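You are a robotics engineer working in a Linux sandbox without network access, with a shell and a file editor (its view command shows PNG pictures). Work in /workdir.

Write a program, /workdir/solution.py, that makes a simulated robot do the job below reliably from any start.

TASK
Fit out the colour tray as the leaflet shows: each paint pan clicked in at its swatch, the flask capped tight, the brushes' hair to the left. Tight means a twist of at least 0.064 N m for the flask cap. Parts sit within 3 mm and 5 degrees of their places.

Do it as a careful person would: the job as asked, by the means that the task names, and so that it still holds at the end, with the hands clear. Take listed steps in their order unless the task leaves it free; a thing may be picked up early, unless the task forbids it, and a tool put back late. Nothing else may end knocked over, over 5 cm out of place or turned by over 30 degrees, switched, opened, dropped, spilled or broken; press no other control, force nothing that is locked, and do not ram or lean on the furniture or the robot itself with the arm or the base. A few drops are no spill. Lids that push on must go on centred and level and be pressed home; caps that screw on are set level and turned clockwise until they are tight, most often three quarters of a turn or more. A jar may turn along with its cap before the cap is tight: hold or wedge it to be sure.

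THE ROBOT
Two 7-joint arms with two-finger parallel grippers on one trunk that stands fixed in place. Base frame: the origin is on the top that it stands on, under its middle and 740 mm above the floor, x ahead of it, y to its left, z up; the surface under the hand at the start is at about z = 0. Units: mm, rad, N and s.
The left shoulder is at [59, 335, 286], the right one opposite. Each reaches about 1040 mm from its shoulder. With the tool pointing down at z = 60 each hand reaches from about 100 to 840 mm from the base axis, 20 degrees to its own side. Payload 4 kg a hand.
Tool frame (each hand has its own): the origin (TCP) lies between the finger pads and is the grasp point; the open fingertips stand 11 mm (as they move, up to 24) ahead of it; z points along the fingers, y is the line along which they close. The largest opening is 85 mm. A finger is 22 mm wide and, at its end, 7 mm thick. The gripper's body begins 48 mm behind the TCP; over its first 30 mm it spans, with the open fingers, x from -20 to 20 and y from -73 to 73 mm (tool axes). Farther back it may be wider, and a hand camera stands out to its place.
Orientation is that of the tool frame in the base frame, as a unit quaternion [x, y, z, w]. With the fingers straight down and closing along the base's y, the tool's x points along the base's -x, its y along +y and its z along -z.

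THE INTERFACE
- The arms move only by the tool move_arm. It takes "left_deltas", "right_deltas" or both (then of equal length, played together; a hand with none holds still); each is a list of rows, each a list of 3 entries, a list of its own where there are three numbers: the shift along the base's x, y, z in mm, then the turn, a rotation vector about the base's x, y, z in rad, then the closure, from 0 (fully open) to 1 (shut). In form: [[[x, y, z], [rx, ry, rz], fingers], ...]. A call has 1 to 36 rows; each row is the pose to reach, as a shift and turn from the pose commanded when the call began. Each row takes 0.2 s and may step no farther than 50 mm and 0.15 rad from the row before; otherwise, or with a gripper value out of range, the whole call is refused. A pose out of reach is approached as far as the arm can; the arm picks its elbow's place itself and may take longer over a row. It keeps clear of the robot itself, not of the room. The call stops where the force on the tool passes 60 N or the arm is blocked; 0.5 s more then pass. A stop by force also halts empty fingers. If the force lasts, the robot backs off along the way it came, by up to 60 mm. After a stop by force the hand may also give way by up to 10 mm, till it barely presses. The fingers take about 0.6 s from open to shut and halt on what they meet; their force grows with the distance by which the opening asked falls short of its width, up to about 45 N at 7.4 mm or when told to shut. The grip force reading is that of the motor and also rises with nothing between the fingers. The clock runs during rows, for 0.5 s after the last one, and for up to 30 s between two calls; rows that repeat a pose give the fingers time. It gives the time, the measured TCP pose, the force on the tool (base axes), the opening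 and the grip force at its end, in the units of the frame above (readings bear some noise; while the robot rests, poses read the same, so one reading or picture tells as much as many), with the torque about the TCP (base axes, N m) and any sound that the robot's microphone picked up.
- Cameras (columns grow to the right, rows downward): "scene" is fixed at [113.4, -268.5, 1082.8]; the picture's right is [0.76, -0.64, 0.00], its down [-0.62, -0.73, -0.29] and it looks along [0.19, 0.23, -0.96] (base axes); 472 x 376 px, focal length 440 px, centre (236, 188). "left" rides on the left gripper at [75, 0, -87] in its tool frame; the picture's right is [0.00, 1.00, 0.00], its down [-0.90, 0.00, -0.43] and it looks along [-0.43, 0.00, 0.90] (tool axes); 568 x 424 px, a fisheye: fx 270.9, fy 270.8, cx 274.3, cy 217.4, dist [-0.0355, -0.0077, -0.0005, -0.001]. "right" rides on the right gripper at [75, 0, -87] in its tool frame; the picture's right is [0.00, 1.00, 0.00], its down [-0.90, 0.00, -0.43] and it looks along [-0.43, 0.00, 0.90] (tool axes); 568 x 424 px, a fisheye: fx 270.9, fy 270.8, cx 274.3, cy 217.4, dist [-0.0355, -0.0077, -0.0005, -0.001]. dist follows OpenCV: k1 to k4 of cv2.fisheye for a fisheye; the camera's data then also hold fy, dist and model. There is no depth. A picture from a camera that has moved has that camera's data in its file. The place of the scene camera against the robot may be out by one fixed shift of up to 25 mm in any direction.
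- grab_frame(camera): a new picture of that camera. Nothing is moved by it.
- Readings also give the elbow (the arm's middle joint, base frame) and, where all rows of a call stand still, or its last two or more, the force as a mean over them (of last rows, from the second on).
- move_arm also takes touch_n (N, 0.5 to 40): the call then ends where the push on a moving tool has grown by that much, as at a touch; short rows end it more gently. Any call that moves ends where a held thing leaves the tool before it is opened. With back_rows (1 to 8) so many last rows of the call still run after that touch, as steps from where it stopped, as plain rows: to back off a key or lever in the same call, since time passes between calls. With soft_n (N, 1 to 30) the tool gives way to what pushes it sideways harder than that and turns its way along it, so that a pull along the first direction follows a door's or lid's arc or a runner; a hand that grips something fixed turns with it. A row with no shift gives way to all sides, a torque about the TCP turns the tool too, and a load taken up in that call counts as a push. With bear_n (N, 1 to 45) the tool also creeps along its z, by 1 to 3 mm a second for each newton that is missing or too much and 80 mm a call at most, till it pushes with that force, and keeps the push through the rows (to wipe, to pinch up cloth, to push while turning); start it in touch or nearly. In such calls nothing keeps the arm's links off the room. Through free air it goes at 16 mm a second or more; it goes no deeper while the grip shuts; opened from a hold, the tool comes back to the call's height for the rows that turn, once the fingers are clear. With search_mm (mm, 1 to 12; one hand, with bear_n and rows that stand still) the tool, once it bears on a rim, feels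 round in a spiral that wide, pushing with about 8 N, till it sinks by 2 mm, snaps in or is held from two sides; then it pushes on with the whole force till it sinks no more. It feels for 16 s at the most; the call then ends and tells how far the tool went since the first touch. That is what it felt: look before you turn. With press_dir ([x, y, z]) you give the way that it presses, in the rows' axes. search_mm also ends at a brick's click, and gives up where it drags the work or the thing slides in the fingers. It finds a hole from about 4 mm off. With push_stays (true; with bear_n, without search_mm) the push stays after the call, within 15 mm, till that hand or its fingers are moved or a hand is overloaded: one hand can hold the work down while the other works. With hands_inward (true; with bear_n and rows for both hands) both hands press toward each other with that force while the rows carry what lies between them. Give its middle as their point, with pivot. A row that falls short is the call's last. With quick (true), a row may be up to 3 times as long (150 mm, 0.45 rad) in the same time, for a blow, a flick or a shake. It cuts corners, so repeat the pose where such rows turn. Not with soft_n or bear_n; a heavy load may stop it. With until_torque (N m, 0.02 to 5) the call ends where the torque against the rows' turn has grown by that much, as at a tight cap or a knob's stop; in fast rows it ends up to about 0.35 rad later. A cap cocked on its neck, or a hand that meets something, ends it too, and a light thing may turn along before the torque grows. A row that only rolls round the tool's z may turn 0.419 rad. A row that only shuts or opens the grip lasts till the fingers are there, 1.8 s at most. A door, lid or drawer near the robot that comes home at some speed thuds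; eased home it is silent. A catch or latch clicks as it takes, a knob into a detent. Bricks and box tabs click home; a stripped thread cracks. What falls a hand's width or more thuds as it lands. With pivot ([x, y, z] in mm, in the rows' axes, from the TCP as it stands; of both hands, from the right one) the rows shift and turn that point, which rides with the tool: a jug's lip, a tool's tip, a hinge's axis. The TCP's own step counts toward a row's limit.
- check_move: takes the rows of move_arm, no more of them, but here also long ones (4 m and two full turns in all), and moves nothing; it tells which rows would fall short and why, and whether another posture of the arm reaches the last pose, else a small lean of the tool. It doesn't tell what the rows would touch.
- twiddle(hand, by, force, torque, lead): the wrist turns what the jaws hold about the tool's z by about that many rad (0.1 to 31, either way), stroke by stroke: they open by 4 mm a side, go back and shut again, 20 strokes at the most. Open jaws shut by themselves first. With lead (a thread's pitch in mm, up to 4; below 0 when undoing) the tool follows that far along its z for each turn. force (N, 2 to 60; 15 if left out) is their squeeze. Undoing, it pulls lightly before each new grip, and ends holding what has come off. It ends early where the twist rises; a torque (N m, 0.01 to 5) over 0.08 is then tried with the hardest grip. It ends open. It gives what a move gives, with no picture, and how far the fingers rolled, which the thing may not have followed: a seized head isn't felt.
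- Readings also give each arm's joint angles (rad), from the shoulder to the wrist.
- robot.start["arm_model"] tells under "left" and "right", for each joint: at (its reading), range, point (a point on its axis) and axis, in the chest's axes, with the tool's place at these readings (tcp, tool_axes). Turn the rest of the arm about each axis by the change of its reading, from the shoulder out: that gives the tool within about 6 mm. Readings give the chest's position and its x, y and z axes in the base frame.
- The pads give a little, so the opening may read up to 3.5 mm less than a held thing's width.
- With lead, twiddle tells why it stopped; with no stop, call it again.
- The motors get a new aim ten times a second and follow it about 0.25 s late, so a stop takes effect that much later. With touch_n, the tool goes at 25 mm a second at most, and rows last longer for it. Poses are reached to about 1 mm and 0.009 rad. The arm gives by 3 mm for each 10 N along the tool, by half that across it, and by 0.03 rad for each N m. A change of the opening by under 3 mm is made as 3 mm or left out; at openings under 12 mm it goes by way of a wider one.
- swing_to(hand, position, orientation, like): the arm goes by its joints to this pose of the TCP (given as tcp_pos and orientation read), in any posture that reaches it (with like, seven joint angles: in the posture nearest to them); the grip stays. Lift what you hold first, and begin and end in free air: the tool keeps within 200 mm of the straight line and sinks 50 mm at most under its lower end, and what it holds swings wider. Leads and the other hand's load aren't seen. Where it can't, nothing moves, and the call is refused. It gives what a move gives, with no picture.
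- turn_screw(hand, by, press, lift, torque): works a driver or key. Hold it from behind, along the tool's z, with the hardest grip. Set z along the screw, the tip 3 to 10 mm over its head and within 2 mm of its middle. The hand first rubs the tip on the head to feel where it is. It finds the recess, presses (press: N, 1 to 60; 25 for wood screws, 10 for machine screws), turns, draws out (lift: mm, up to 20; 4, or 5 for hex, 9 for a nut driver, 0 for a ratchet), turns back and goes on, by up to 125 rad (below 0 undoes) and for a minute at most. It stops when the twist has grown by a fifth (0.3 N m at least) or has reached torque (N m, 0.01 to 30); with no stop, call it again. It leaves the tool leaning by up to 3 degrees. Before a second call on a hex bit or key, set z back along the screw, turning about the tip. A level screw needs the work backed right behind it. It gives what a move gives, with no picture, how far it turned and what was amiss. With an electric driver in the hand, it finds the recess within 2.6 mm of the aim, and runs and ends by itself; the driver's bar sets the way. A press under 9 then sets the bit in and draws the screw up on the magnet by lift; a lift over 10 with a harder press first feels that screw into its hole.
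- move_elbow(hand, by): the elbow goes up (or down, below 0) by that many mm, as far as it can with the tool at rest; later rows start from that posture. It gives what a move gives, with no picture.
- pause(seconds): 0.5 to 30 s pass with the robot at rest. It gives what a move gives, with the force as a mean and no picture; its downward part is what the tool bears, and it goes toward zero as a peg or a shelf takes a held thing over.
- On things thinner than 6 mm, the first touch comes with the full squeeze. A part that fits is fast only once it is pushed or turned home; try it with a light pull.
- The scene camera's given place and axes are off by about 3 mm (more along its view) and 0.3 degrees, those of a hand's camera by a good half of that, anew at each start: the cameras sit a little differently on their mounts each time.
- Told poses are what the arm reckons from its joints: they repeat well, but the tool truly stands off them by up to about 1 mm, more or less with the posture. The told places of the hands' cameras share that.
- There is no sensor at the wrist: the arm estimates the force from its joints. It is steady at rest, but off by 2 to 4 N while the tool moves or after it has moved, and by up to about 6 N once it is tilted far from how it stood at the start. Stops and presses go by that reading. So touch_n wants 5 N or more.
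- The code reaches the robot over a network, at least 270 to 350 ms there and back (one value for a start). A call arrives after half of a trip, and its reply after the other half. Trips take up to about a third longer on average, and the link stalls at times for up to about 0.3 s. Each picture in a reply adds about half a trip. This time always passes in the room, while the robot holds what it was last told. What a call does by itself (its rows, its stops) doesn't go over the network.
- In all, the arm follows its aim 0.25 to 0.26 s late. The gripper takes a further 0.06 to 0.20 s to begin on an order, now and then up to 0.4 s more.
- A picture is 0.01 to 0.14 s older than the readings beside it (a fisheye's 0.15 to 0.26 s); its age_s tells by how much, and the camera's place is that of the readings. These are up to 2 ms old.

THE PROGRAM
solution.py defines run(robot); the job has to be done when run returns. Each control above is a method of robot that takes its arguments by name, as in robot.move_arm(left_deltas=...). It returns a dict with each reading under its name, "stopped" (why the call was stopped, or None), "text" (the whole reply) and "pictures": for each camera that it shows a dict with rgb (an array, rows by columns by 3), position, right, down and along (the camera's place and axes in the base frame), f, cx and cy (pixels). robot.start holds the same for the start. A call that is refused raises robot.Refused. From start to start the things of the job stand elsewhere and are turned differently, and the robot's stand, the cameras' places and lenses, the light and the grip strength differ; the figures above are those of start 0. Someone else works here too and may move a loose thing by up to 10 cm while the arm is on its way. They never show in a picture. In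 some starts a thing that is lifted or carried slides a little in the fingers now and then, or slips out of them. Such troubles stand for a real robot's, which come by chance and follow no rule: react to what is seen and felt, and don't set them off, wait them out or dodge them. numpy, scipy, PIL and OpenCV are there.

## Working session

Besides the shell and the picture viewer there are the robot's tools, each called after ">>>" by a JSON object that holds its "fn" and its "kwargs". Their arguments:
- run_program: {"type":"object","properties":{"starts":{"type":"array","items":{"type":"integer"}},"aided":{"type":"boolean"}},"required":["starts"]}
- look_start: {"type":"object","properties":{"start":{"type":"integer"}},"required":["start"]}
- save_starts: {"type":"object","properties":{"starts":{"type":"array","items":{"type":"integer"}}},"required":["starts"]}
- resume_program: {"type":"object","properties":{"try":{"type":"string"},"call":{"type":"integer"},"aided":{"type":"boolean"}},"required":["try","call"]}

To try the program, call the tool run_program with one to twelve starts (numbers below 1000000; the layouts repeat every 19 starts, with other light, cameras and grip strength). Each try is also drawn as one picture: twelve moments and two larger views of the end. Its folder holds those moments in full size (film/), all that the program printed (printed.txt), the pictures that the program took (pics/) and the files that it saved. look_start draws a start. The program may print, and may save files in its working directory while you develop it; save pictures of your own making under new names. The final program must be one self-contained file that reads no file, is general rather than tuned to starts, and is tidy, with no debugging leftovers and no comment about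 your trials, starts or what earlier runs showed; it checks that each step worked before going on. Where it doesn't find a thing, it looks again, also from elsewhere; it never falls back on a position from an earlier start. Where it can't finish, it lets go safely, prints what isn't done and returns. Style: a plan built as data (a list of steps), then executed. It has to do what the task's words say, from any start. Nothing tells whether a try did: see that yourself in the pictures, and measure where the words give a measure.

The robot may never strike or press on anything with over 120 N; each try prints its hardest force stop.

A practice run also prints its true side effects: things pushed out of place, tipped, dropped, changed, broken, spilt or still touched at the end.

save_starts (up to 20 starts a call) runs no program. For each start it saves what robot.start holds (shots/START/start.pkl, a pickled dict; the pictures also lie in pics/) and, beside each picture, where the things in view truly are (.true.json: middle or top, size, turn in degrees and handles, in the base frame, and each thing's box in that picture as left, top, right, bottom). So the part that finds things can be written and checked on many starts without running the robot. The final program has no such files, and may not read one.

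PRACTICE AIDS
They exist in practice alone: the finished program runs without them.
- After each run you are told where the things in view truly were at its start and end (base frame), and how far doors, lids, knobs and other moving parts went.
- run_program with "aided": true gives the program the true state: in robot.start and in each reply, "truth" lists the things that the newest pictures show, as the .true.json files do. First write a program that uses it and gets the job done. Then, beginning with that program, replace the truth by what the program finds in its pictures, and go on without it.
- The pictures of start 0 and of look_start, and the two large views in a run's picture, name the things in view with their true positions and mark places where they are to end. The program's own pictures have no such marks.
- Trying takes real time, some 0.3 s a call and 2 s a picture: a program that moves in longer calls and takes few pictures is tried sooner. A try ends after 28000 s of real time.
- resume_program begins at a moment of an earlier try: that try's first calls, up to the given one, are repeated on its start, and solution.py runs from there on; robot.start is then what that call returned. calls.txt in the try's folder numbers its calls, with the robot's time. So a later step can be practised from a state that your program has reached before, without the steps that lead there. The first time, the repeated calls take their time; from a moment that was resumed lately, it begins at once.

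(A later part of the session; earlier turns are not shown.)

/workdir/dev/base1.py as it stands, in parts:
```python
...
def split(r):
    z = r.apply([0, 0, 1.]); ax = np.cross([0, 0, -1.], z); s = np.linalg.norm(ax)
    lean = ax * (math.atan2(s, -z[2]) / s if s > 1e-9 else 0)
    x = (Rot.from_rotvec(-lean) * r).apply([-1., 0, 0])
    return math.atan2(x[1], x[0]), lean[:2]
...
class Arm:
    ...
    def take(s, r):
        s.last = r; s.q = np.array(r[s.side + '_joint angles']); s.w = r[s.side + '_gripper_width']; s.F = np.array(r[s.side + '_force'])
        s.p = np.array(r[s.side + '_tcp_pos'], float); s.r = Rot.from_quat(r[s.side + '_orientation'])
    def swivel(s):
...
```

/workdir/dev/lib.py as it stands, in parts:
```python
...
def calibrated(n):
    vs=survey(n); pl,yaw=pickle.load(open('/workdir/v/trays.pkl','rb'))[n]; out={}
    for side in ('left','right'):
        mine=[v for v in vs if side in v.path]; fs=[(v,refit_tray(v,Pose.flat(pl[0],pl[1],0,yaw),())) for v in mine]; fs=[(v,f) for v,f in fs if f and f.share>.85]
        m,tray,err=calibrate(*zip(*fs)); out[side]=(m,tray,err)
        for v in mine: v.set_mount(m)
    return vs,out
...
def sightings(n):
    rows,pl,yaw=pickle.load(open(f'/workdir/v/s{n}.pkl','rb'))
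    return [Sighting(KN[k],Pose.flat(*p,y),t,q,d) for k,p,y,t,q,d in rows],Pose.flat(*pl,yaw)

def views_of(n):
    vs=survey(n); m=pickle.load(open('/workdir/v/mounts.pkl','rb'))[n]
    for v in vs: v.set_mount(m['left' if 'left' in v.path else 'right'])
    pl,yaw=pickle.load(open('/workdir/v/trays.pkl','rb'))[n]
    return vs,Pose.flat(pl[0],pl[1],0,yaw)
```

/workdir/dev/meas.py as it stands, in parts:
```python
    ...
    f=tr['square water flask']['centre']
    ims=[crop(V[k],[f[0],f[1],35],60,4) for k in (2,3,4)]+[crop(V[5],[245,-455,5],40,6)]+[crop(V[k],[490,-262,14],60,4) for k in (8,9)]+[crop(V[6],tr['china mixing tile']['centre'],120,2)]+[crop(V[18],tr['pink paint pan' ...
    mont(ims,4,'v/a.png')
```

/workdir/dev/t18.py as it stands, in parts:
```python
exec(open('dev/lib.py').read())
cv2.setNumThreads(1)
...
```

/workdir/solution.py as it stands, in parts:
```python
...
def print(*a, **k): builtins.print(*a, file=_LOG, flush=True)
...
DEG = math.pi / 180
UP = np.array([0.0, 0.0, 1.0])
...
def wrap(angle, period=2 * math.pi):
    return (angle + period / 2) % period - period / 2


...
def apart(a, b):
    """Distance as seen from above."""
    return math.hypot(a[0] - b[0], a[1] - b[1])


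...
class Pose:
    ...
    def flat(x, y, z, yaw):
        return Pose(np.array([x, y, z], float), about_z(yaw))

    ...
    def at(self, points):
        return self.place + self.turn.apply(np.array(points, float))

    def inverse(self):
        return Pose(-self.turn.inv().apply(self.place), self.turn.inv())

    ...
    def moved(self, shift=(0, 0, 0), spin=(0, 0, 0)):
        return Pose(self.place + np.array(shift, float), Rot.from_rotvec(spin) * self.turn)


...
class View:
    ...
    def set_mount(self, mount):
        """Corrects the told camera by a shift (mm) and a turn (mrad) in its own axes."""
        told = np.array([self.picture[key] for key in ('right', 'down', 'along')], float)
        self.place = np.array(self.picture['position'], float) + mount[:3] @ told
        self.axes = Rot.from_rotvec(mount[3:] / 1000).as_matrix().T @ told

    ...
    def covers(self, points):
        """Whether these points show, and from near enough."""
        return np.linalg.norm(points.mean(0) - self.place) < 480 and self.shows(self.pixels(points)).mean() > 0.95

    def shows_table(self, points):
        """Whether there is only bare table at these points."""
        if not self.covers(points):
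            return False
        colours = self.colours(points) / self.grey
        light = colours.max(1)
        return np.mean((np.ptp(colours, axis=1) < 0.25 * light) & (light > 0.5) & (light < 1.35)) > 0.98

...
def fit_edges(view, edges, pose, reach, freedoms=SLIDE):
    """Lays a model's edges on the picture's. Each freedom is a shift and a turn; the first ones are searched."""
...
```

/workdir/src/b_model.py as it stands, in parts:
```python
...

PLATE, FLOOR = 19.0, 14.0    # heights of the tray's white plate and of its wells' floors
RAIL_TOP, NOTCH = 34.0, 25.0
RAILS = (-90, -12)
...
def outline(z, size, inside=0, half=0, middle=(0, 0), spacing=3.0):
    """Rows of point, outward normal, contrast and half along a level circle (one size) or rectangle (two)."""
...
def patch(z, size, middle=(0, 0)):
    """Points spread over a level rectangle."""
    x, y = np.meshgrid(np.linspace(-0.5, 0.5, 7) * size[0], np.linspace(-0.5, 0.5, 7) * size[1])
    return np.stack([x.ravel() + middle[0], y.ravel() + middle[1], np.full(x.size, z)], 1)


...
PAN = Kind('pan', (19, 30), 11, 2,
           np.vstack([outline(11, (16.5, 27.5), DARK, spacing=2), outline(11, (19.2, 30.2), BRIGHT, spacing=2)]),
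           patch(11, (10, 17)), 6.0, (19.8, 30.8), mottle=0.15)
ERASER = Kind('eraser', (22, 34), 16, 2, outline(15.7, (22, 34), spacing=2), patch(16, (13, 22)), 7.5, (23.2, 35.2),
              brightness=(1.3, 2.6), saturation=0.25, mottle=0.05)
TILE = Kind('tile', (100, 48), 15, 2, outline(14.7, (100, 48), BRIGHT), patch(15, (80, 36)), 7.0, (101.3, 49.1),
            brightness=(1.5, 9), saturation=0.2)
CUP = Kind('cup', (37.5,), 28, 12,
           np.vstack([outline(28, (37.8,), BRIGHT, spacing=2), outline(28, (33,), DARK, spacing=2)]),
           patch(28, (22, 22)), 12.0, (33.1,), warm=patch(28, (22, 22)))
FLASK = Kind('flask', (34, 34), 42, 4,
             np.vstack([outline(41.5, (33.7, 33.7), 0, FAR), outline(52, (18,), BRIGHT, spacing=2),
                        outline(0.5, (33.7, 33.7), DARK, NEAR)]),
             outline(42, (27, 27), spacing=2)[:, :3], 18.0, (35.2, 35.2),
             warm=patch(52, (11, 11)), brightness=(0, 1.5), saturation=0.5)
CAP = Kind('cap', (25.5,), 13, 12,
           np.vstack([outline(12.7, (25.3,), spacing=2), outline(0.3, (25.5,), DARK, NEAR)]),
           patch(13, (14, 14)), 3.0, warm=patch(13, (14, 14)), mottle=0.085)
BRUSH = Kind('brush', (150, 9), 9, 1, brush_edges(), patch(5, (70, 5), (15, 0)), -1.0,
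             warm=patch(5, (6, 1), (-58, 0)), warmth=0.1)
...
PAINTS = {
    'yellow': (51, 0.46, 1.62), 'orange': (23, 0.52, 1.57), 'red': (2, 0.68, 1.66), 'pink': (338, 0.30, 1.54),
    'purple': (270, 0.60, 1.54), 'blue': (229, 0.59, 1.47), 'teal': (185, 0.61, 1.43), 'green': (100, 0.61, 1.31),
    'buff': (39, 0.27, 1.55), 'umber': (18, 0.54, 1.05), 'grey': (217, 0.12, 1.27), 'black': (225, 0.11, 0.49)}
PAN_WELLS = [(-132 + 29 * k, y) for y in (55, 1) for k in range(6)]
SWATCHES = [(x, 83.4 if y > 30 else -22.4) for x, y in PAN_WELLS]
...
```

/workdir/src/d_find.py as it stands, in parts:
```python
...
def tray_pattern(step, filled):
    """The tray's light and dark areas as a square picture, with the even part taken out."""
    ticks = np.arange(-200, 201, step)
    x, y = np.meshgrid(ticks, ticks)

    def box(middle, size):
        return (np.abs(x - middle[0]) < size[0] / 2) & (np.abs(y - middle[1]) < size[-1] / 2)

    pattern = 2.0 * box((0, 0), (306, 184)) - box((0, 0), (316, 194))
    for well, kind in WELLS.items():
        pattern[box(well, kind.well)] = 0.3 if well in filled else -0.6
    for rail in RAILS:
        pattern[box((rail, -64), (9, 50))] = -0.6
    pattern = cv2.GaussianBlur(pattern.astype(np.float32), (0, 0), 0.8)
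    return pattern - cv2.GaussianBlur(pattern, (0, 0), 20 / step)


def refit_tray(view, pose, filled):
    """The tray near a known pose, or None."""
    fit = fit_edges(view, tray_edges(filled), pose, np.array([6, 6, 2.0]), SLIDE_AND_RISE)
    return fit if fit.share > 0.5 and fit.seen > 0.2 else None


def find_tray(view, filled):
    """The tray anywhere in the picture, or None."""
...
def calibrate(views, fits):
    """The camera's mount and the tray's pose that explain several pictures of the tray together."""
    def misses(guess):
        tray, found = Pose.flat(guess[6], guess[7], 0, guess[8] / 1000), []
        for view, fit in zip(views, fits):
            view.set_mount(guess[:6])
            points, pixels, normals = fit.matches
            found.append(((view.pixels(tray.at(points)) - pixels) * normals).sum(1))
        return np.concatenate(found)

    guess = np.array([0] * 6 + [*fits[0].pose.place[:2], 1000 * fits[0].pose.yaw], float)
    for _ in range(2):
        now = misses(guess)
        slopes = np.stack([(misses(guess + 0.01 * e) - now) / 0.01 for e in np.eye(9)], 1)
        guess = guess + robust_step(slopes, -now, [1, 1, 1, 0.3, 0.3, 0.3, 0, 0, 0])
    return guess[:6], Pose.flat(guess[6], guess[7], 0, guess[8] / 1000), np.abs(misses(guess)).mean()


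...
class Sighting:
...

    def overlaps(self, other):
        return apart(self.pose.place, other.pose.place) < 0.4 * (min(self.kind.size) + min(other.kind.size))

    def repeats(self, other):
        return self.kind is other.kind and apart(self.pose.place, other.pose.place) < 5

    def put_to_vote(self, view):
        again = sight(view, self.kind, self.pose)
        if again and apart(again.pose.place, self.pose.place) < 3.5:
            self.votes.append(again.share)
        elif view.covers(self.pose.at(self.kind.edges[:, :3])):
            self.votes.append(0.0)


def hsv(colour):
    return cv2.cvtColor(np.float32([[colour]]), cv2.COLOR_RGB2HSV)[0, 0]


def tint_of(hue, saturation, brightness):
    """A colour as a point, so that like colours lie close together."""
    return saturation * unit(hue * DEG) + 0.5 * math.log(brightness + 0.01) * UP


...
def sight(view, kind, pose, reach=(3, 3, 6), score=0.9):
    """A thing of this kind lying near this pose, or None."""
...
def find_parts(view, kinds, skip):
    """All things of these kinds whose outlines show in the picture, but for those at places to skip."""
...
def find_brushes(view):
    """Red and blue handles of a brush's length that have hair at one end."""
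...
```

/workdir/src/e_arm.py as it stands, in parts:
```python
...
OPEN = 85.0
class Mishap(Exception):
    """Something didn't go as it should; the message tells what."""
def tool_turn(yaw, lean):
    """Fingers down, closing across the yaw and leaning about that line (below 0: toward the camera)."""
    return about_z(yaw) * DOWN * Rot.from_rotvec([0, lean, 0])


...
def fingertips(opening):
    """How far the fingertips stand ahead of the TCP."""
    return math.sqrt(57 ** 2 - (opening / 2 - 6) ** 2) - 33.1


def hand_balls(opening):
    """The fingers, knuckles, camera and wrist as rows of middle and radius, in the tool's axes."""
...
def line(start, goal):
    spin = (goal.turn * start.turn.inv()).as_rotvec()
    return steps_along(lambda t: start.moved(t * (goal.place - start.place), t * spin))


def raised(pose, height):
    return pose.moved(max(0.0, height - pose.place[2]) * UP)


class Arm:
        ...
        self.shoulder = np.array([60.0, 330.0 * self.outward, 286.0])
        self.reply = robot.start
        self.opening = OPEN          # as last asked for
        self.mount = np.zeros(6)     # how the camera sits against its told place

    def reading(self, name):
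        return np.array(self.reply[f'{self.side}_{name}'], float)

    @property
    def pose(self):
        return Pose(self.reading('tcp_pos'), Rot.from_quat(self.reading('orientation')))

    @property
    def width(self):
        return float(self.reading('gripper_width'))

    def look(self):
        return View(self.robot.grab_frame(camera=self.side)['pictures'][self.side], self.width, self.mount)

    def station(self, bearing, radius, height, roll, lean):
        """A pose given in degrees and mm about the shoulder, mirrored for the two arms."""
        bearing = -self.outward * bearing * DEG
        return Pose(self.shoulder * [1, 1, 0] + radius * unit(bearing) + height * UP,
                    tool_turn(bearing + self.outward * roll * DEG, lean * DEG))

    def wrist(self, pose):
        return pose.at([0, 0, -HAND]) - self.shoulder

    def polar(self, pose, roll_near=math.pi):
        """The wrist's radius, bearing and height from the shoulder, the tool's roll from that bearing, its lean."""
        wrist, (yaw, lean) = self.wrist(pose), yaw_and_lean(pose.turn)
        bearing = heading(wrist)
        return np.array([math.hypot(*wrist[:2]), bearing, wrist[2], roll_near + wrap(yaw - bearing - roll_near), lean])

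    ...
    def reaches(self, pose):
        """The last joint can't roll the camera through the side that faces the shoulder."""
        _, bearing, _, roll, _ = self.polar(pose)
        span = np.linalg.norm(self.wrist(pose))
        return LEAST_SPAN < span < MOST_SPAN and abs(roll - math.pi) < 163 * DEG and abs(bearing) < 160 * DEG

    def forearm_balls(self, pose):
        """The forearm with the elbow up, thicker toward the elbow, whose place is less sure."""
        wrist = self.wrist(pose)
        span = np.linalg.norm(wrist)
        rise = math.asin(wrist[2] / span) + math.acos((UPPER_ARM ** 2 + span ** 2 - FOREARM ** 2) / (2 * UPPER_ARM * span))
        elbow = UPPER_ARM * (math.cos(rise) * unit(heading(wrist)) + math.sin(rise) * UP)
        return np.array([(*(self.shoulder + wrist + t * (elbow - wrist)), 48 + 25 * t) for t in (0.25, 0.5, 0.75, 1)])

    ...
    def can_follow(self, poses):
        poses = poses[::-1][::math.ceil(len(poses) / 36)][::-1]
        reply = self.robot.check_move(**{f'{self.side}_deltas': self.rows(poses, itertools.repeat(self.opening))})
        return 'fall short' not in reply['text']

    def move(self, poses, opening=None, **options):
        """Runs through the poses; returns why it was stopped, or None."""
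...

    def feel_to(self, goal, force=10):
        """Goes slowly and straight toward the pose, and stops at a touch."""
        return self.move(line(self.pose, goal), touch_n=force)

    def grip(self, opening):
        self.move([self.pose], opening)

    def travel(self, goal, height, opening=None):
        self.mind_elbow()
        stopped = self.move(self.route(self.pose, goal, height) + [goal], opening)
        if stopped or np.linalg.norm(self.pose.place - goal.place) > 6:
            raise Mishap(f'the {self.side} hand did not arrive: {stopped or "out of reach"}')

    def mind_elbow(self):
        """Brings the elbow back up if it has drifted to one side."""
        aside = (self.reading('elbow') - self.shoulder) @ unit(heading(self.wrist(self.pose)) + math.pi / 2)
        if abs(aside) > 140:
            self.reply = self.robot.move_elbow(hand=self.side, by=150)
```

```bash
cd /workdir
python - <<'E'
s=open('src/e_arm.py').read()
s=s.replace("""        if abs(aside) > 140:""","""        if not -230 < aside * self.outward < 120:""")
s=s.replace('''    def feel_to(self, goal, force=10):
        """Goes slowly and straight toward the pose, and stops at a touch."""
        return self.move(line(self.pose, goal), touch_n=force)
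''','''    def feel_along(self, *poses, force):
        """Goes slowly from pose to pose, and stops at a touch."""
        return self.move([row for leg in itertools.pairwise([self.pose, *poses]) for row in line(*leg)], touch_n=force)

    def rise(self, by):
        self.move(line(self.pose, self.pose.moved(by * UP)))

    def heard_click(self):
        return 'snap' in self.reply['text'] or 'click' in self.reply['text']
''')
open('src/e_arm.py','w').write(s)
E
cat > src/f_bench.py <<'E'
# ---------------------------------------------------------------- what is known of the table

@dataclass
class Block:
    """An upright box or cylinder that the hands keep clear of."""
    pose: Pose
    size: tuple
    height: float

    def gaps(self, balls):
        points = self.pose.inverse().at(balls[:, :3])
        across = np.hypot(points[:, :1], points[:, 1:2]) if len(self.size) == 1 else np.abs(points[:, :2])
        beyond = np.column_stack([across, np.abs(points[:, 2] - self.height / 2)]) - np.append(self.size, self.height) / 2
        return np.linalg.norm(np.maximum(beyond, 0), axis=1) + np.minimum(beyond.max(1), 0) - balls[:, 3]


def least_gaps(blocks, balls):
    return np.min([block.gaps(balls) for block in blocks], axis=0)


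def with_radius(points, radius):
    return np.column_stack([points, np.broadcast_to(radius, len(points))])


ROBOT = [Block(Pose.flat(0, 0, 0, 0), (104,), 110), Block(Pose.flat(0, 0, 0, 0), (28,), 1100),
         Block(Pose.flat(0, 0, 90, 0), (150, 56), 22),
         Block(Pose.flat(60, 330, 0, 0), (100,), 340), Block(Pose.flat(60, -330, 0, 0), (100,), 340)]


class Bench:
    def __init__(self):
        self.tray, self.plan, self.sightings, self.views = None, [], [], []
        self.corners = np.zeros((0, 2), np.float32)    # of the work area, which spans all things of the job

    @property
    def filled(self):
        return [step.well for step in self.plan if step.done]

    def home(self, step):
        return self.tray * Pose.flat(*step.well, step.level, 0)

    def follow_tray(self, view):
        """Updates the tray's pose from a picture; tells whether it was seen."""
        fit = refit_tray(view, self.tray, self.filled) if self.tray else None
        if fit is None or fit.share < 0.75:
            fits = filter(None, (fit, find_tray(view, self.filled)))
            fit = max(fits, key=lambda fit: fit.share, default=None)
        if fit is None or fit.share < 0.6:
            return False
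        self.tray = Pose.flat(*fit.pose.place[:2], 0, fit.pose.yaw)
        return True

    def read_swatches(self, views):
        """The paints in the order of the pans' wells."""
        palette, costs = np.array([tint_of(*colour) for colour in PAINTS.values()]), 0.05 * (1 - np.eye(12))
        for cost, swatch in zip(costs, SWATCHES):
            points = self.tray.at(patch(PLATE, (14, 4), swatch))
            colours = [np.median(view.colours(points), 0) / view.grey for view in views if view.covers(points)]
            if colours:
                cost += ((palette - tint_of(*hsv(np.median(colours, 0)))) ** 2).sum(1)
        return [list(PAINTS)[k] for k in linear_sum_assignment(costs)[1]]

    def off_limits(self, place):
        on_tray = (np.abs(self.tray.inverse().at(place)[:2]) < np.array(TRAY) / 2).all()
        return on_tray or not -100 < place[0] < 680

    def take_in(self, views):
        """Adds the loose things that these pictures show, and lets the pictures vote on all known ones."""
        kinds = {step.kind for step in self.plan if not step.done}
        found = [one for view in views for one in find_parts(view, kinds - {BRUSH}, self.off_limits)]
        found += [one for view in views for one in find_brushes(view) if not self.off_limits(one.pose.place)]
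        for one in sorted(found, key=lambda one: one.distance):
            twin = next((other for other in self.sightings if one.repeats(other)), None)
            if twin:
                twin.score = max(twin.score, one.score)
            else:
                self.sightings.append(one)
        for one, view in itertools.product(self.sightings, views):
            one.put_to_vote(view)
        self.views += views
        points = [self.tray.at(outline(0, TRAY, spacing=99)[:, :3])]
        points += [one.pose.at(one.kind.halo) for one in self.things().values() if not one.doubtful]
        self.corners = cv2.convexHull(np.vstack([self.corners, np.vstack(points)[:, :2]]).astype(np.float32))[:, 0]

    def forget(self, thing):
        self.sightings = [one for one in self.sightings if not one.overlaps(thing)]

    def spots(self):
        """The sightings in groups that lie at one place, so that only one of each group can be true."""
        groups = []
        for one in sorted(self.sightings, key=lambda one: -one.quality):
            group = next((group for group in groups if one.overlaps(group[0])), None)
            if group:
                group.append(one)
            elif one.quality > 0.4:
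                groups.append([one])
        return groups

    def things(self):
        """For the steps still to do, the sightings that suit them best, all taken together."""
        steps, spots = [step for step in self.plan if not step.done], self.spots()
        choices = [[max(spot, key=step.likeness) for spot in spots] for step in steps]
        worth = np.full((len(steps), len(spots) + len(steps)), 0.5)
        for row, step, choice in zip(worth, steps, choices):
            row[:len(spots)] = [step.likeness(one) for one in choice]
        return {steps[i]: choices[i][j] for i, j in zip(*linear_sum_assignment(-worth)) if j < len(spots)}

    def tray_blocks(self):
        blocks = [Block(self.tray, TRAY, PLATE)]
        blocks += [Block(self.tray * Pose.flat(x, -64, 0, 0), (8, 50), RAIL_TOP) for x in RAILS]
        return blocks + [Block(self.home(step), step.kind.size, step.kind.top) for step in self.plan if step.done]

    def blocks(self, but=None):
        loose = [spot[0] for spot in self.spots() if spot[0].quality > 0.55 and not (but and spot[0].overlaps(but))]
        return self.tray_blocks() + [Block(one.pose, one.kind.size, one.kind.top) for one in loose]

    def outside(self, points):
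        """How far each point lies outside the work area, where leaflets and walls may stand."""
        return np.array([-cv2.pointPolygonTest(self.corners, (float(x), float(y)), True) for x, y in points[:, :2]])

    def awkwardness(self, arm, pose, opening, blocks):
        """How ill a tool pose suits the arm and the room round it; infinite where it can't be taken."""
        if not arm.reaches(pose):
            return math.inf
        hand = hand_balls(opening)
        hand[:, :3] = pose.at(hand[:, :3])
        to_robot = least_gaps(ROBOT, np.vstack([hand, arm.forearm_balls(pose)])).min()
        if to_robot < 0:
            return math.inf
        near = [block for block in blocks if apart(block.pose.place, pose.place) < 160 + max(block.size) / 2]
        to_things = least_gaps(near, hand).min() if near else 99
        overhang = (self.outside(hand) + hand[:, 3] - 0.3 * hand[:, 2]).max()
        return (0.1 * max(0, 30 - to_robot) + 0.4 * max(0, 4 - to_things) + 3 * max(0, -to_things)
                + 0.04 * max(0, overhang) + 0.02 * max(0, np.linalg.norm(arm.wrist(pose)) - 560))


E
python - <<'E'
s=open('/workdir/src/b_model.py').read()
s=s.replace("PLATE, FLOOR = 19.0, 14.0 ","TRAY = (316, 194)\nPLATE, FLOOR = 19.0, 14.0 ")
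open('/workdir/src/b_model.py','w').write(s)
s=open('/workdir/src/d_find.py').read()
s=s.replace("box((0, 0), (316, 194))","box((0, 0), TRAY)")
s=s.replace('''    def overlaps(self, other):''','''    @property
    def doubtful(self):
        return self.quality < 0.72 or (self.support < 2 and self.distance > 330)

    def overlaps(self, other):''')
open('/workdir/src/d_find.py','w').write(s)
E
cat > src/g_job.py <<'E'
# ---------------------------------------------------------------- seating a held part

TIGHT = 0.064    # N m


def lower_in(arm, goal, short, force):
    """Lines up over the goal and goes down to that much short of it; tells how far above it the tool stays."""
    arm.feel_along(goal.moved(10 * UP), goal.moved(short * UP), force=force)
    return arm.pose.place[2] - goal.place[2]


def feel_round(arm, goal, force):
    arm.move([arm.pose] * 3, bear_n=force, search_mm=3.5)
    return arm.pose.place[2] - goal.place[2]


def let_go(arm):
    arm.grip(min(OPEN, arm.width + 11))
    arm.rise(35)


def lay_in(arm, goal):
    """For a part that drops into its well or notch."""
    if lower_in(arm, goal, -2, 7) > 2.5 and feel_round(arm, goal, 10) > 2.5:
        return False
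    let_go(arm)
    return True


def click_in(arm, goal):
    lower_in(arm, goal, PLATE - FLOOR + 1.5, 8)
    above = feel_round(arm, goal, 20)
    if not arm.heard_click() and above > 1.0:
        return False
    let_go(arm)
    return True


def twist_held(arm):
    """Turns the cap on a little with a firm grip, and measures the twist as the torque that goes on opening."""
    opening, slack = arm.opening, arm.reading('moment')[2]
    arm.grip(CAP.size[0] - 8)
    for _ in range(4):
        arm.move([arm.pose.moved(spin=-0.1 * UP)] * 2)
        if arm.reading('moment')[2] - slack > 2.5 * TIGHT:
            break
    loaded = arm.reading('moment')[2]
    arm.grip(opening)
    return loaded - arm.reading('moment')[2]


def screw_on(arm, goal):
    if lower_in(arm, goal, 0, 6) > 6.5 and feel_round(arm, goal, 8) > 6.5:
        return False
    for _ in range(4):
        arm.reply = arm.robot.twiddle(hand=arm.side, by=14, force=25, torque=2 * TIGHT, lead=2.5)
        arm.opening = arm.width
        if arm.reply['stopped'] and twist_held(arm) > 1.5 * TIGHT:
            arm.rise(35)
            return True
    raise Mishap('the cap does not come tight')


# ---------------------------------------------------------------- the plan

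@dataclass(eq=False)
class Step:
    name: str
    kind: Kind
    well: tuple          # where on the tray it belongs
    level: float         # the height of its foot there
    seat: object         # the function that seats it
    colour: tuple = None
    done: bool = False

    def likeness(self, sighting):
        if sighting.kind is not self.kind:
            return 0.0
        off = np.linalg.norm(sighting.tint - tint_of(*self.colour)) if self.colour else 0.0
        return sighting.quality - 4 * off ** 2


def make_plan(paints):
    """The leaflet's steps, in its order."""
    return [*(Step(f'{paint} pan', PAN, well, FLOOR, click_in, PAINTS[paint]) for paint, well in zip(paints, PAN_WELLS)),
            Step('eraser', ERASER, (62, 2), FLOOR, lay_in),
            Step('mixing tile', TILE, (94, -60), FLOOR, lay_in),
            Step('back cup', CUP, (122, 60), FLOOR, lay_in),
            Step('front cup', CUP, (122, 2), FLOOR, lay_in),
            Step('flask', FLASK, (62, 60), FLOOR, lay_in),
            Step('flask cap', CAP, (62, 60), FLOOR + FLASK.height, screw_on),
            Step('red brush', BRUSH, (-54, -50), NOTCH, lay_in, (4, 0.62, 1.35)),
            Step('blue brush', BRUSH, (-54, -78), NOTCH, lay_in, (219, 0.58, 1.25))]


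# Bearing toward the middle, radius, height, roll and lean of the poses from which a hand looks the table over.
LOOKOUTS = [(-10, 240, 240, 35, 0), (-10, 240, 240, 70, -10), (40, 300, 190, 70, 25), (50, 300, 190, 105, 0),
            (10, 300, 240, 180, 10)]
MORE_LOOKOUTS = [(5, 390, 240, 35, 5), (10, 250, 190, 35, 25), (70, 260, 190, 35, 25), (40, 420, 240, 35, 0),
                 (80, 240, 200, 105, 0), (0, 330, 200, 270, 10), (0, 240, 200, 90, -15), (20, 400, 220, 150, 10)]
TRAVEL = 110.0    # an empty hand's height on its way


# ---------------------------------------------------------------- doing it

@dataclass(eq=False)
class Hold:
    """A way to grip a part: the tool's pose in the part's axes, and the width that the fingers meet."""
    tool: Pose
    width: float
    lean: float
    final: bool      # whether the part can be seated when held like this

    @property
    def opening(self):
        return self.width + 16


@functools.cache
def holds(kind):
    found = []
    for lean in np.radians([0] if kind is BRUSH else [0, -8, -16, -23, -30, -36, -42]):
        for quarters in np.arange(0, 4, 0.25 if kind.round else 1):
            width = kind.size[0 if kind.round or quarters % 2 else 1]
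            turn = tool_turn(quarters * math.pi / 2, lean)
            tips = max(kind.tips, 1.5 + 11 * math.sin(-lean)) if lean else kind.tips
            if width < 65:
                tool = Pose(tips * UP - fingertips(width) * turn.apply(UP), turn)
                found.append(Hold(tool, width, lean, lean == 0 and width == kind.size[-1]))
    return found


class Job:
    def __init__(self, robot):
        self.arms = [Arm(robot, 'right'), Arm(robot, 'left')]
        self.arm = self.arms[0]      # the one at work; the other one is parked
        self.bench = Bench()
        self.hold = None             # how it holds a part, if it does
        self.held = None             # that part's pose in the tool's axes

    def park(self):
        arm = self.arm
        roll = np.clip(math.degrees(arm.polar(arm.pose)[3]), 25, 335)
        arm.travel(arm.station(0, 300, 240, arm.outward * roll, 0), TRAVEL + 40)

    def switch_to(self, arm):
        if arm is not self.arm:
            self.park()
            self.arm = arm

    def look_from(self, arm, lookout):
        self.switch_to(arm)
        arm.travel(arm.station(*lookout), TRAVEL + 40, OPEN)
        return arm.look()

    def survey(self):
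        """Looks the table over with both hands, sets their cameras right by the tray, and makes the plan."""
        bench, everything = self.bench, []
        for arm in self.arms:
            self.arm, views, seen = arm, [], []
            for lookout in LOOKOUTS + MORE_LOOKOUTS:
                views.append(self.look_from(arm, lookout))
                if lookout[0] > 0 and bench.follow_tray(views[-1]):
                    fits = [(view, refit_tray(view, bench.tray, ())) for view in views]
                    seen = [(view, fit) for view, fit in fits if fit and fit.share > 0.75]
                if len(views) >= len(LOOKOUTS) and len(seen) >= 2:
                    break
            if seen:
                arm.mount, bench.tray = calibrate(*zip(*seen))
            if len(views) > len(LOOKOUTS):
                self.park()
            for view in views:
                view.set_mount(arm.mount)
            everything += views
        if bench.tray is None:
            raise Mishap('the tray was not found')
        bench.plan = make_plan(bench.read_swatches(everything))
        bench.take_in(everything)

    def locate(self, step):
        """The step's part; if it is missing or in doubt, the hands look for it from elsewhere."""
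        untried = list(itertools.product(self.arms, MORE_LOOKOUTS + LOOKOUTS))
        while True:
            thing = self.bench.things().get(step)
            if thing and (not thing.doubtful or len(untried) < 23):
                return thing
            if not untried:
                raise Mishap('it was not found')
            if thing:
                untried.sort(key=lambda way: apart(way[0].station(*way[1]).at([75, 0, 220]), thing.pose.place))
            else:
                untried.sort(key=lambda way: way[0] is not self.arm)
            self.bench.take_in([self.look_from(*untried.pop(0))])

    def ways_home(self, arm, step, blocks):
        """The final holds that the arm can take at the step's well, each with its cost."""
        home, ways = self.bench.home(step), []
        for hold in filter(lambda hold: hold.final, holds(step.kind)):
            tool = home * hold.tool
            cost = self.bench.awkwardness(arm, tool, hold.width + 11, blocks)
            if cost < math.inf:
                ways.append((cost + 0.02 * apart(tool.at([75, 0, 0]), self.bench.tray.place), hold))
        return ways

    def best_way_home(self, arm, step, ways, hold, start):
        """Of those ways, the best for a part that is held like this and comes from that tool pose."""
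        roll, options = arm.polar(start)[3], [(math.inf, None)]
        for cost, way in ways if hold.final else ():
            if step.kind is not BRUSH or way is hold:
                options.append((cost + 0.3 * abs(arm.polar(self.bench.home(step) * way.tool)[3] - roll), way))
        return min(options, key=lambda option: option[0])

    def choose(self, step, thing, failed):
        """The arm and hold for taking the part, and whether it can go straight home or has to be set down first."""
        blocks, options = self.bench.blocks(but=thing), []
        for arm in self.arms:
            ways, roll = self.ways_home(arm, step, blocks), arm.polar(arm.pose)[3]
            for hold in holds(step.kind):
                tool = thing.pose * hold.tool
                if arm.reaches(tool):
                    cost = self.bench.awkwardness(arm, tool, hold.opening, blocks) + 5 * failed.count((arm, hold))
                    cost += 0.3 * abs(arm.polar(tool)[3] - roll) + 1.5 * (arm is not self.arm) - 4 * hold.lean
                    onward, _ = self.best_way_home(arm, step, ways, hold, tool)
                    options.append((cost + min(onward, 14), arm, hold, onward < 14))
        for cost, arm, hold, direct in sorted(options, key=lambda option: option[0])[:10]:
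            tool = thing.pose * hold.tool
            if cost < math.inf:
                self.switch_to(arm)
                if arm.can_follow(arm.route(arm.pose, tool, TRAVEL)):
                    return hold, direct
        raise Mishap('no hand can take it')

    def pick(self, step, thing, hold):
        arm, kind, bench = self.arm, step.kind, self.bench
        blocks, tool = bench.blocks(but=thing), thing.pose * hold.tool
        clear = max(thing.pose.place[2] + kind.top + 18, self.tallest([tool], 60, blocks) + 8)
        arm.travel(tool.moved((clear - thing.pose.place[2] - kind.tips) * UP), TRAVEL, hold.opening)
        view = arm.look()
        seen = sight(view, kind, thing.pose, (7, 7, 10))
        bench.forget(thing)
        if seen is None or seen.share < 0.5:
            raise Mishap('it is not where it was seen')
        seen.votes = [seen.share] * 2
        bench.sightings.append(seen)
        bench.views.append(view)
        if step.colour and bench.things().get(step) is not seen:
            raise Mishap('from near, this is another one')
        bench.forget(seen)
        tool = seen.pose * hold.tool
        arm.feel_along(tool.moved(min(kind.top - kind.tips + 6, 30) * UP), tool, force=12)
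        if arm.pose.place[2] > tool.place[2] + 2.5:
            raise Mishap('the fingers met something on the way down')
        arm.grip(max(0.0, hold.width - 8))
        if not -4 < arm.width - hold.width < 1.5:
            raise Mishap('the fingers did not close on it')
        landed = seen.pose.inverse() * arm.pose
        across = hold.tool.turn.apply([0, 1.0, 0])
        self.hold, self.held = hold, Pose(landed.place - (landed.place @ across) * across, hold.tool.turn).inverse()

    @staticmethod
    def tallest(poses, radius, blocks):
        """The top of the tallest block within the radius of these poses, as seen from above."""
        places = np.array([pose.place for pose in poses])
        tops = [block.pose.place[2] + block.height for block in blocks
                if block.gaps(with_radius(places * [1, 1, 0] + block.pose.place[2] * UP, radius)).min() < 0]
        return max(tops, default=0.0)

    def carry(self, step, goal, level):
        """Carries the part, clear of what is on the way, till it hangs over the goal with its foot at that level."""
        arm, tool = self.arm, goal * self.held.inverse()
        hang = tool.place[2] - goal.place[2]
        route = arm.route(arm.pose, tool, TRAVEL)
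        height = self.tallest(route, step.kind.radius + 50 - 120 * self.hold.lean, self.bench.blocks()) + 12
        arm.travel(raised(tool, level + hang), max(height, level) + hang)
        if arm.width < self.hold.width - 5:
            raise Mishap('it slipped out of the fingers')

    def check_held(self, view, step):
        """Follows the part if it has slid in the fingers."""
        tool = self.arm.pose
        view.gap = 1.03 * self.hold.width + 1
        freedoms = np.hstack([tool.turn.apply(np.eye(3)[:2]), np.zeros((2, 3))])
        fit = fit_edges(view, step.kind.edges, tool * self.held, np.array([5, 1.5]), freedoms)
        if fit.share > 0.5:
            self.held = tool.inverse() * fit.pose

    def bring_home(self, step):
        arm, bench = self.arm, self.bench
        for _ in range(4):
            _, way = self.best_way_home(arm, step, self.ways_home(arm, step, bench.blocks()), self.hold, arm.pose)
            if way is None:
                raise Mishap('this hand cannot bring it to its place')
            relabel = Pose(np.zeros(3), self.hold.tool.turn * way.tool.turn.inv())
            self.hold, self.held, home = way, self.held * relabel, bench.home(step)
            self.carry(step, home, max(block.pose.place[2] + block.height for block in bench.tray_blocks()) + 5)
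            view = arm.look()
            if not bench.follow_tray(view):
                raise Mishap('the tray is not where it was seen')
            self.check_held(view, step)
            now = bench.home(step)
            if apart(home.place, now.place) > 10 or abs(wrap(home.yaw - now.yaw)) > 5 * DEG:
                continue
            if step.seat(arm, now * self.held.inverse()):
                self.hold, step.done = None, True
                return
            arm.rise(15)
        raise Mishap('it does not go in')

    def set_down(self, step):
        """Puts the held part on a bare spot from which it can be taken with the fingers straight down."""
        arm, bench, kind = self.arm, self.bench, step.kind
        blocks, start = bench.blocks(), arm.pose
        taker = min(self.arms, key=lambda other: (other is not arm) + min(
            [cost for cost, _ in self.ways_home(other, step, blocks)], default=math.inf))
        spots = np.array([(x, y, 5) for x in range(100, 560, 15) for y in range(-450, 451, 15)], float)
        room = least_gaps(blocks + ROBOT, with_radius(spots, kind.radius))
        span = np.linalg.norm((spots - taker.shoulder)[:, :2], axis=1)
        costs = (0.3 * np.maximum(0, 35 - room) + 0.2 * np.maximum(0, bench.outside(spots) + kind.radius)
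                 + 0.3 * np.maximum(0, np.abs(span - 420) - 145) + 0.1 * np.maximum(0, 190 - np.hypot(*spots.T[:2]))
                 + 0.003 * np.linalg.norm(spots - start.place, axis=1))
        options = []
        for k in [k for k in np.argsort(costs) if room[k] > 8][:30]:
            ring = Pose.flat(*spots[k, :2], 0, 0).at(patch(0, (2 * kind.radius + 20,) * 2))
            cost = costs[k] + 4 * (not any(view.shows_table(ring) for view in bench.views))
            for yaw in np.radians(range(0, 360, 30)):
                goal = Pose.flat(*spots[k, :2], 0, yaw)
                tool = goal * self.held.inverse()
                if arm.reaches(tool):
                    options.append((cost + 0.5 * abs(arm.polar(tool)[3] - arm.polar(start)[3]), goal, tool))
        options = [(cost + bench.awkwardness(arm, tool, self.hold.opening, blocks), goal, tool)
                   for cost, goal, tool in sorted(options, key=lambda option: option[0])[:80]]
        for cost, goal, tool in sorted(options, key=lambda option: option[0])[:10]:
            if cost < math.inf and arm.can_follow(arm.route(start, tool, TRAVEL)):
                self.carry(step, goal, 20)
                arm.feel_along(tool.moved(-3 * UP), force=6)
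                let_go(arm)
                self.hold = None
                tint = tint_of(*step.colour) if step.colour else np.zeros(3)
                bench.sightings.append(Sighting(kind, goal, tint, 1.0, 0.0, votes=[1.0, 1.0]))
                return
        raise Mishap('there is no room to set it down')

    def recover(self, step):
        """Frees the hand and looks down on the place of a mishap."""
        arm = self.arm
        if self.hold and arm.width > self.hold.width - 5:
            arm.rise(15)
            self.set_down(step)
        elif arm.pose.place[2] < TRAVEL:
            arm.grip(max(arm.opening, min(OPEN, arm.width + 11)))
        self.hold = None
        arm.move(line(arm.pose, raised(arm.pose, TRAVEL)))
        arm.travel(raised(arm.pose, 210), TRAVEL, OPEN)
        view = arm.look()
        self.bench.follow_tray(view)
        self.bench.take_in([view])

    def carry_out(self, step):
        failed = []
        for _ in range(7):
            thing, hold = self.locate(step), None
            try:
                hold, direct = self.choose(step, thing, failed)
                self.pick(step, thing, hold)
                if direct:
                    return self.bring_home(step)
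                self.set_down(step)
            except Mishap as mishap:
                print(f'{step.name}: {mishap}')
                failed.append((self.arm, hold))
                self.recover(step)


def run(robot):
    job = Job(robot)
    job.survey()
    for step in job.bench.plan:
        try:
            job.carry_out(step)
        except Mishap as mishap:
            print(f'{step.name}: {mishap}')
    job.park()
    print('not done:', [step.name for step in job.bench.plan if not step.done])
E
python - <<'E'
s=open('/workdir/src/d_find.py').read()
s=s.replace("return guess[:6], Pose.flat(guess[6], guess[7], 0, guess[8] / 1000), np.abs(misses(guess)).mean()","return guess[:6], Pose.flat(guess[6], guess[7], 0, guess[8] / 1000)")
open('/workdir/src/d_find.py','w').write(s)
E
sed -i 's/m,tray,err=calibrate(\*zip(\*fs)); out\[side\]=(m,tray,err)/m,tray=calibrate(*zip(*fs)); out[side]=(m,tray,0)/; s/\[a-d\]_/[a-z]_/' dev/lib.py
cat > dev/t19.py <<'E'
exec(open('dev/lib.py').read())
cv2.setNumThreads(1)
class Fake:
    def __init__(s):
        s.start={}
        for side,y,q in (('left',278,0),('right',-278,0)):
            s.start.update({side+'_tcp_pos':[355,y,240],side+'_orientation':tool_turn(math.pi,0).as_quat(),side+'_joint angles':[0]*7,side+'_gripper_width':85,side+'_elbow':[200,330*np.sign(y),680]})
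    def put(s,**kw):
        side=[k for k in kw if k.endswith('_deltas')][0].split('_')[0]; d,r,g=kw[side+'_deltas'][-1]; st=s.start
        st[side+'_tcp_pos']=np.array(st[side+'_tcp_pos'])+d; st[side+'_orientation']=(Rot.from_rotvec(r)*Rot.from_quat(st[side+'_orientation'])).as_quat()
        A=Arm(s,side); st[side+'_joint angles']=[0]*6+[A.outward*(math.pi-A.polar(A.pose)[3])]; st['stopped']=None; s.rows+=len(kw[side+'_deltas'])+4
        return st
    rows=0
    move_arm=put
    def check_move(s,**kw): return {'text':''}
    def move_elbow(s,**kw): return s.start
for n in map(int,sys.argv[1:]):
    vs,tray=views_of(n); F=Fake(); J=Job(F); B=J.bench; B.tray=tray; B.plan=make_plan(B.read_swatches(vs)); t0=time.process_time(); B.take_in(vs); J.arm=J.arms[1]
    out=[]; t1=time.process_time()
    for step in B.plan:
        for k in range(4):
            th=B.things().get(step)
            if th is None: out.append(step.name+' MISSING'); break
            try: hold,direct=J.choose(step,th,[])
            except Mishap as m: out.append(f'{step.name} {m}'); break
            A=J.arm; tool=th.pose*hold.tool; aw=B.awkwardness(A,tool,hold.opening,B.blocks(but=th)); A.travel(tool,110); B.forget(th); J.hold=hold; J.held=hold.tool.inverse()
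            tag='%s%s(%d,%d)%s'%(step.name[:6],'?' if th.doubtful else '',*th.pose.place[:2],A.side[0])+(' %d°'%(-hold.lean/DEG) if hold.lean else '')+(' aw%.1f'%aw if aw>1.5 else '')
            if direct:
                c,way=J.best_way_home(A,step,J.ways_home(A,step,B.blocks()),hold,A.pose); A.travel(B.home(step)*way.tool,80); step.done=True
                if aw>1.5 or c>6 or th.doubtful or k or (A.side=='right')==(step.kind is PAN): out.append(tag+(' home%.1f'%c if c>6 else ''))
                break
            J.set_down(step); out.append(tag+'->(%d,%d)'%tuple(B.sightings[-1].pose.place[:2]))
    print(n,'%.0fs+%.0fs rows %d'%(t1-t0,time.process_time()-t1,F.rows),' | '.join(out),flush=True)
E
(timeout 570 python dev/t19.py 0 1 2 3 4 5 6 7 8 9 > v/o1.txt 2>&1 & timeout 570 python dev/t19.py 10 11 12 13 14 15 16 17 18 > v/o2.txt 2>&1; wait); cat v/o1.txt v/o2.txt
```

```text
0 9s+5s rows 941 orange(120,162)r aw1.6 | blue p(108,108)r aw1.9 | teal p(238,248)r | grey p?(147,62)l | eraser(181,-158)l | front (145,-268)l aw3.3 | flask(258,-341)r 16°->(340,-375) | flask(340,-375)r | flask (191,-343)l aw2.6 | red br(511,-80)l | blue b(475,-84)l
1 7s+5s rows 1010 orange(23,255)l 36° aw7.8->(175,75) | orange(175,75)l | pink p(274,269)r aw1.6 | blue p(136,169)r | buff p(206,188)r | grey p(188,226)r | black (324,241)r | back c(219,-210)l | flask (107,-223)l aw3.4 | red br(510,5)l | blue b(471,6)l
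2 10s+6s rows 942 orange?(299,626)l aw5.5 | blue p(103,165)r aw2.5 | teal p(235,454)l 16°->(310,450) | teal p(310,450)l | buff p(184,341)r aw2.8 | grey p?(134,403)l 29° aw2.5->(310,450) | grey p(310,450)l | eraser(410,-105)l | flask (119,-157)l | red br(523,118)l | blue b(486,117)l
3 9s+6s rows 1075 yellow(294,318)l 8°->(355,330) | yellow(355,330)l | orange(198,339)r aw3.5 | pink p(263,224)r | blue p(111,128)r aw1.8 | teal p(183,258)r | buff p(198,149)r | back c(285,-331)r 8°->(325,-255) | back c(221,-233)l | flask(152,-155)l | flask (151,-243)l | red br(518,20)l | blue b(482,20)l
4 8s+6s rows 819 orange(107,88)r aw2.5 | red pa(513,76)r | pink p(372,135)r | eraser(125,-210)l aw3.3 | flask (217,-399)r 23°->(370,-375) | flask (370,-375)r
5 10s+9s rows 1173 orange(-10,280)l 29° aw3.0->(355,270) | orange(355,270)l | pink p(96,177)l 23°->(355,255) | pink p(355,255)l | blue p(156,178)r | teal p(217,229)r | green (240,286)r aw1.7 | buff p(229,167)r | umber (286,289)r aw2.3 | grey p(166,267)r aw3.3 | black (353,159)r | eraser(198,-252)l | mixing(295,-338)l 29°->(340,225) | mixing(340,225)l | back c(149,-458)r 23°->(325,-255) | back c(325,-255)r | flask(12,-109)r 29° aw2.5->(325,-255) | flask(325,-255)r | flask (184,-388)r 23°->(340,-315) | flask (340,-315)r | blue b(373,-58)l
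6 9s+8s rows 1028 orange(224,392)l 16°->(370,330) | orange(370,330)l | pink p(293,288)r aw2.1 | blue p(167,134)r | teal p(301,355)l 8°->(340,330) | teal p(340,330)l | grey p(144,228)r | black (492,128)r | mixing(83,-188)r 23° aw1.7->(160,-60) | mixing(160,-60)r | flask(255,-228)l | flask (147,-300)l 16°->(160,-225) | flask (160,-225)l | red br(517,20)l | blue b(481,19)l
7 8s+4s rows 916 orange(154,218)r | red pa(497,113)r | pink p(246,128)r | blue p(137,120)r | teal p(192,120)r | grey p(242,236)r aw1.5 | black (299,99)r | front cup MISSING | flask (183,-306)l aw2.1 | red br(518,-12)l | blue b(478,-16)l
8 10s+7s rows 973 orange?(154,378)l 36° aw2.0->(355,330) | orange(355,330)l | pink p(258,275)r aw1.6 | teal p(218,345)l 16°->(355,315) | teal p(355,315)l | buff p(194,223)r | grey p(281,328)l 8°->(340,315) | grey p(340,315)l | eraser(500,-98)l aw1.5 | back c(223,-311)l aw2.1 | front (349,-204)l | flask(118,-156)l | flask (105,-230)l 8°->(145,-225) | flask (145,-225)l | red brush MISSING | blue b(475,29)l
9 8s+5s rows 1161 orange(42,100)r 29°->(145,135) | orange(145,135)r | red pa(503,70)r | pink p(321,207)r | blue p(100,36)l 36°->(190,-15) | blue p(190,-15)l | buff p(232,114)r | umber (281,102)r | grey p(167,47)r | black (287,154)r | eraser(176,-126)l | mixing(195,-475)r 16°->(355,-435) | mixing(355,-435)r | flask(270,-361)r 8°->(325,-405) | flask(325,-405)r | flask (223,-288)l aw1.6
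10 9s+6s rows 975 orange(190,213)r | red pa(504,-12)r | pink p(334,141)r | purple(518,89)r aw1.7 | blue p(97,13)r 29°->(160,105) | blue p(160,105)r | teal p(239,176)r | green (446,158)r | buff p(195,43)r | umber pan MISSING | grey p(143,36)r | black (319,59)r | mixing(531,-457)r->(370,105) | mixing(370,105)l | front (195,-432)r 16°->(340,-375) | front (340,-375)r | flask(92,-142)l aw2.8 | flask (160,-342)l aw5.1
11 9s+5s rows 973 orange(103,139)r aw2.0 | red pa(464,122)r | pink p(235,190)r | grey p(150,183)r | black (478,28)r | eraser(196,-178)l | flask(216,-246)l | flask (273,-443)r 8°->(325,-435) | flask (325,-435)r
12 10s+12s rows 1299 orange(0,216)l 36°->(400,120) | orange(400,120)l | pink p(168,124)r | teal p(154,210)r | grey p(28,120)l 23° aw1.6->(250,120) | grey p(250,120)l | mixing(132,-493)r 36°->(430,90) | mixing(430,90)l | front (300,-319)r 8°->(430,60) | front (430,60)l | flask(-26,-105)l 36° aw3.0->(250,120) | flask(250,120)l | flask (20,-231)l 29°->(100,-225) | flask (100,-225)l 16°->(100,-225) | flask (100,-225)l 16°->(100,-225) | flask (100,-225)l 16°->(100,-225) | red br?(414,-80)l | blue b(372,-79)l
13 9s+7s rows 1102 orange(102,262)l 36°->(160,-105) | orange(160,-105)l | pink p(258,303)r aw2.1 | blue p(87,142)l 23°->(160,-105) | blue p(160,-105)l | grey p(234,368)l 16°->(355,330) | grey p(355,330)l | eraser(284,-356)r 8°->(490,-120) | eraser(490,-120)r | flask(93,-43)r 23°->(145,135) | flask(145,135)r | flask (221,-220)l | red br(507,18)l | blue b(467,14)l
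14 9s+5s rows 802 orange(149,226)r | red pa(508,88)r | pink p(340,167)r | grey p?(143,128)r | black (369,124)r | flask(179,-199)l | flask (247,-331)l aw2.6 | red br(515,-84)l aw1.6 | blue b(478,-84)l
15 9s+6s rows 991 yellow(248,206)r | orange(86,178)r 16°->(130,180) | orange(130,180)r | red pa(459,131)r | pink p(377,175)r | grey p(85,92)r aw3.3 | black (375,128)r | mixing(297,-478)r->(310,165) | mixing(310,165)l | back c(141,-22)l | front (124,-266)l 16°->(115,-210) | front (115,-210)l aw2.4 | flask (206,-339)l aw2.5 | red br?(505,4)l aw1.9 | blue b(470,13)l
16 8s+6s rows 919 orange(258,368)l 16°->(445,285) | orange(445,285)l | pink p(257,293)r aw1.9 | blue p(163,194)r | grey p(151,303)l 29°->(370,315) | grey p(370,315)l | eraser(257,-207)l | flask (210,-327)l aw2.3 | red br(518,21)l | blue b(482,18)l
17 9s+6s rows 859 orange(210,224)r | red pa(367,175)r | pink p(306,184)r | blue p(114,98)r | teal p(266,248)r aw2.8 | grey p(165,157)r | black (443,140)r | flask(147,-140)l | flask (214,-276)l aw1.8 | red br(515,-90)l aw1.7 | blue b(474,-90)l
18 8s+5s rows 913 orange(187,183)r | red pa(510,50)r | pink p(161,136)r | teal p(196,247)r | green (473,138)r | buff p(302,155)r | back c(180,-215)l | front (145,-128)l | flask(188,-342)l aw2.6 | flask (216,-429)r 16°->(325,-420) | flask (325,-420)r | red brush MISSING
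```

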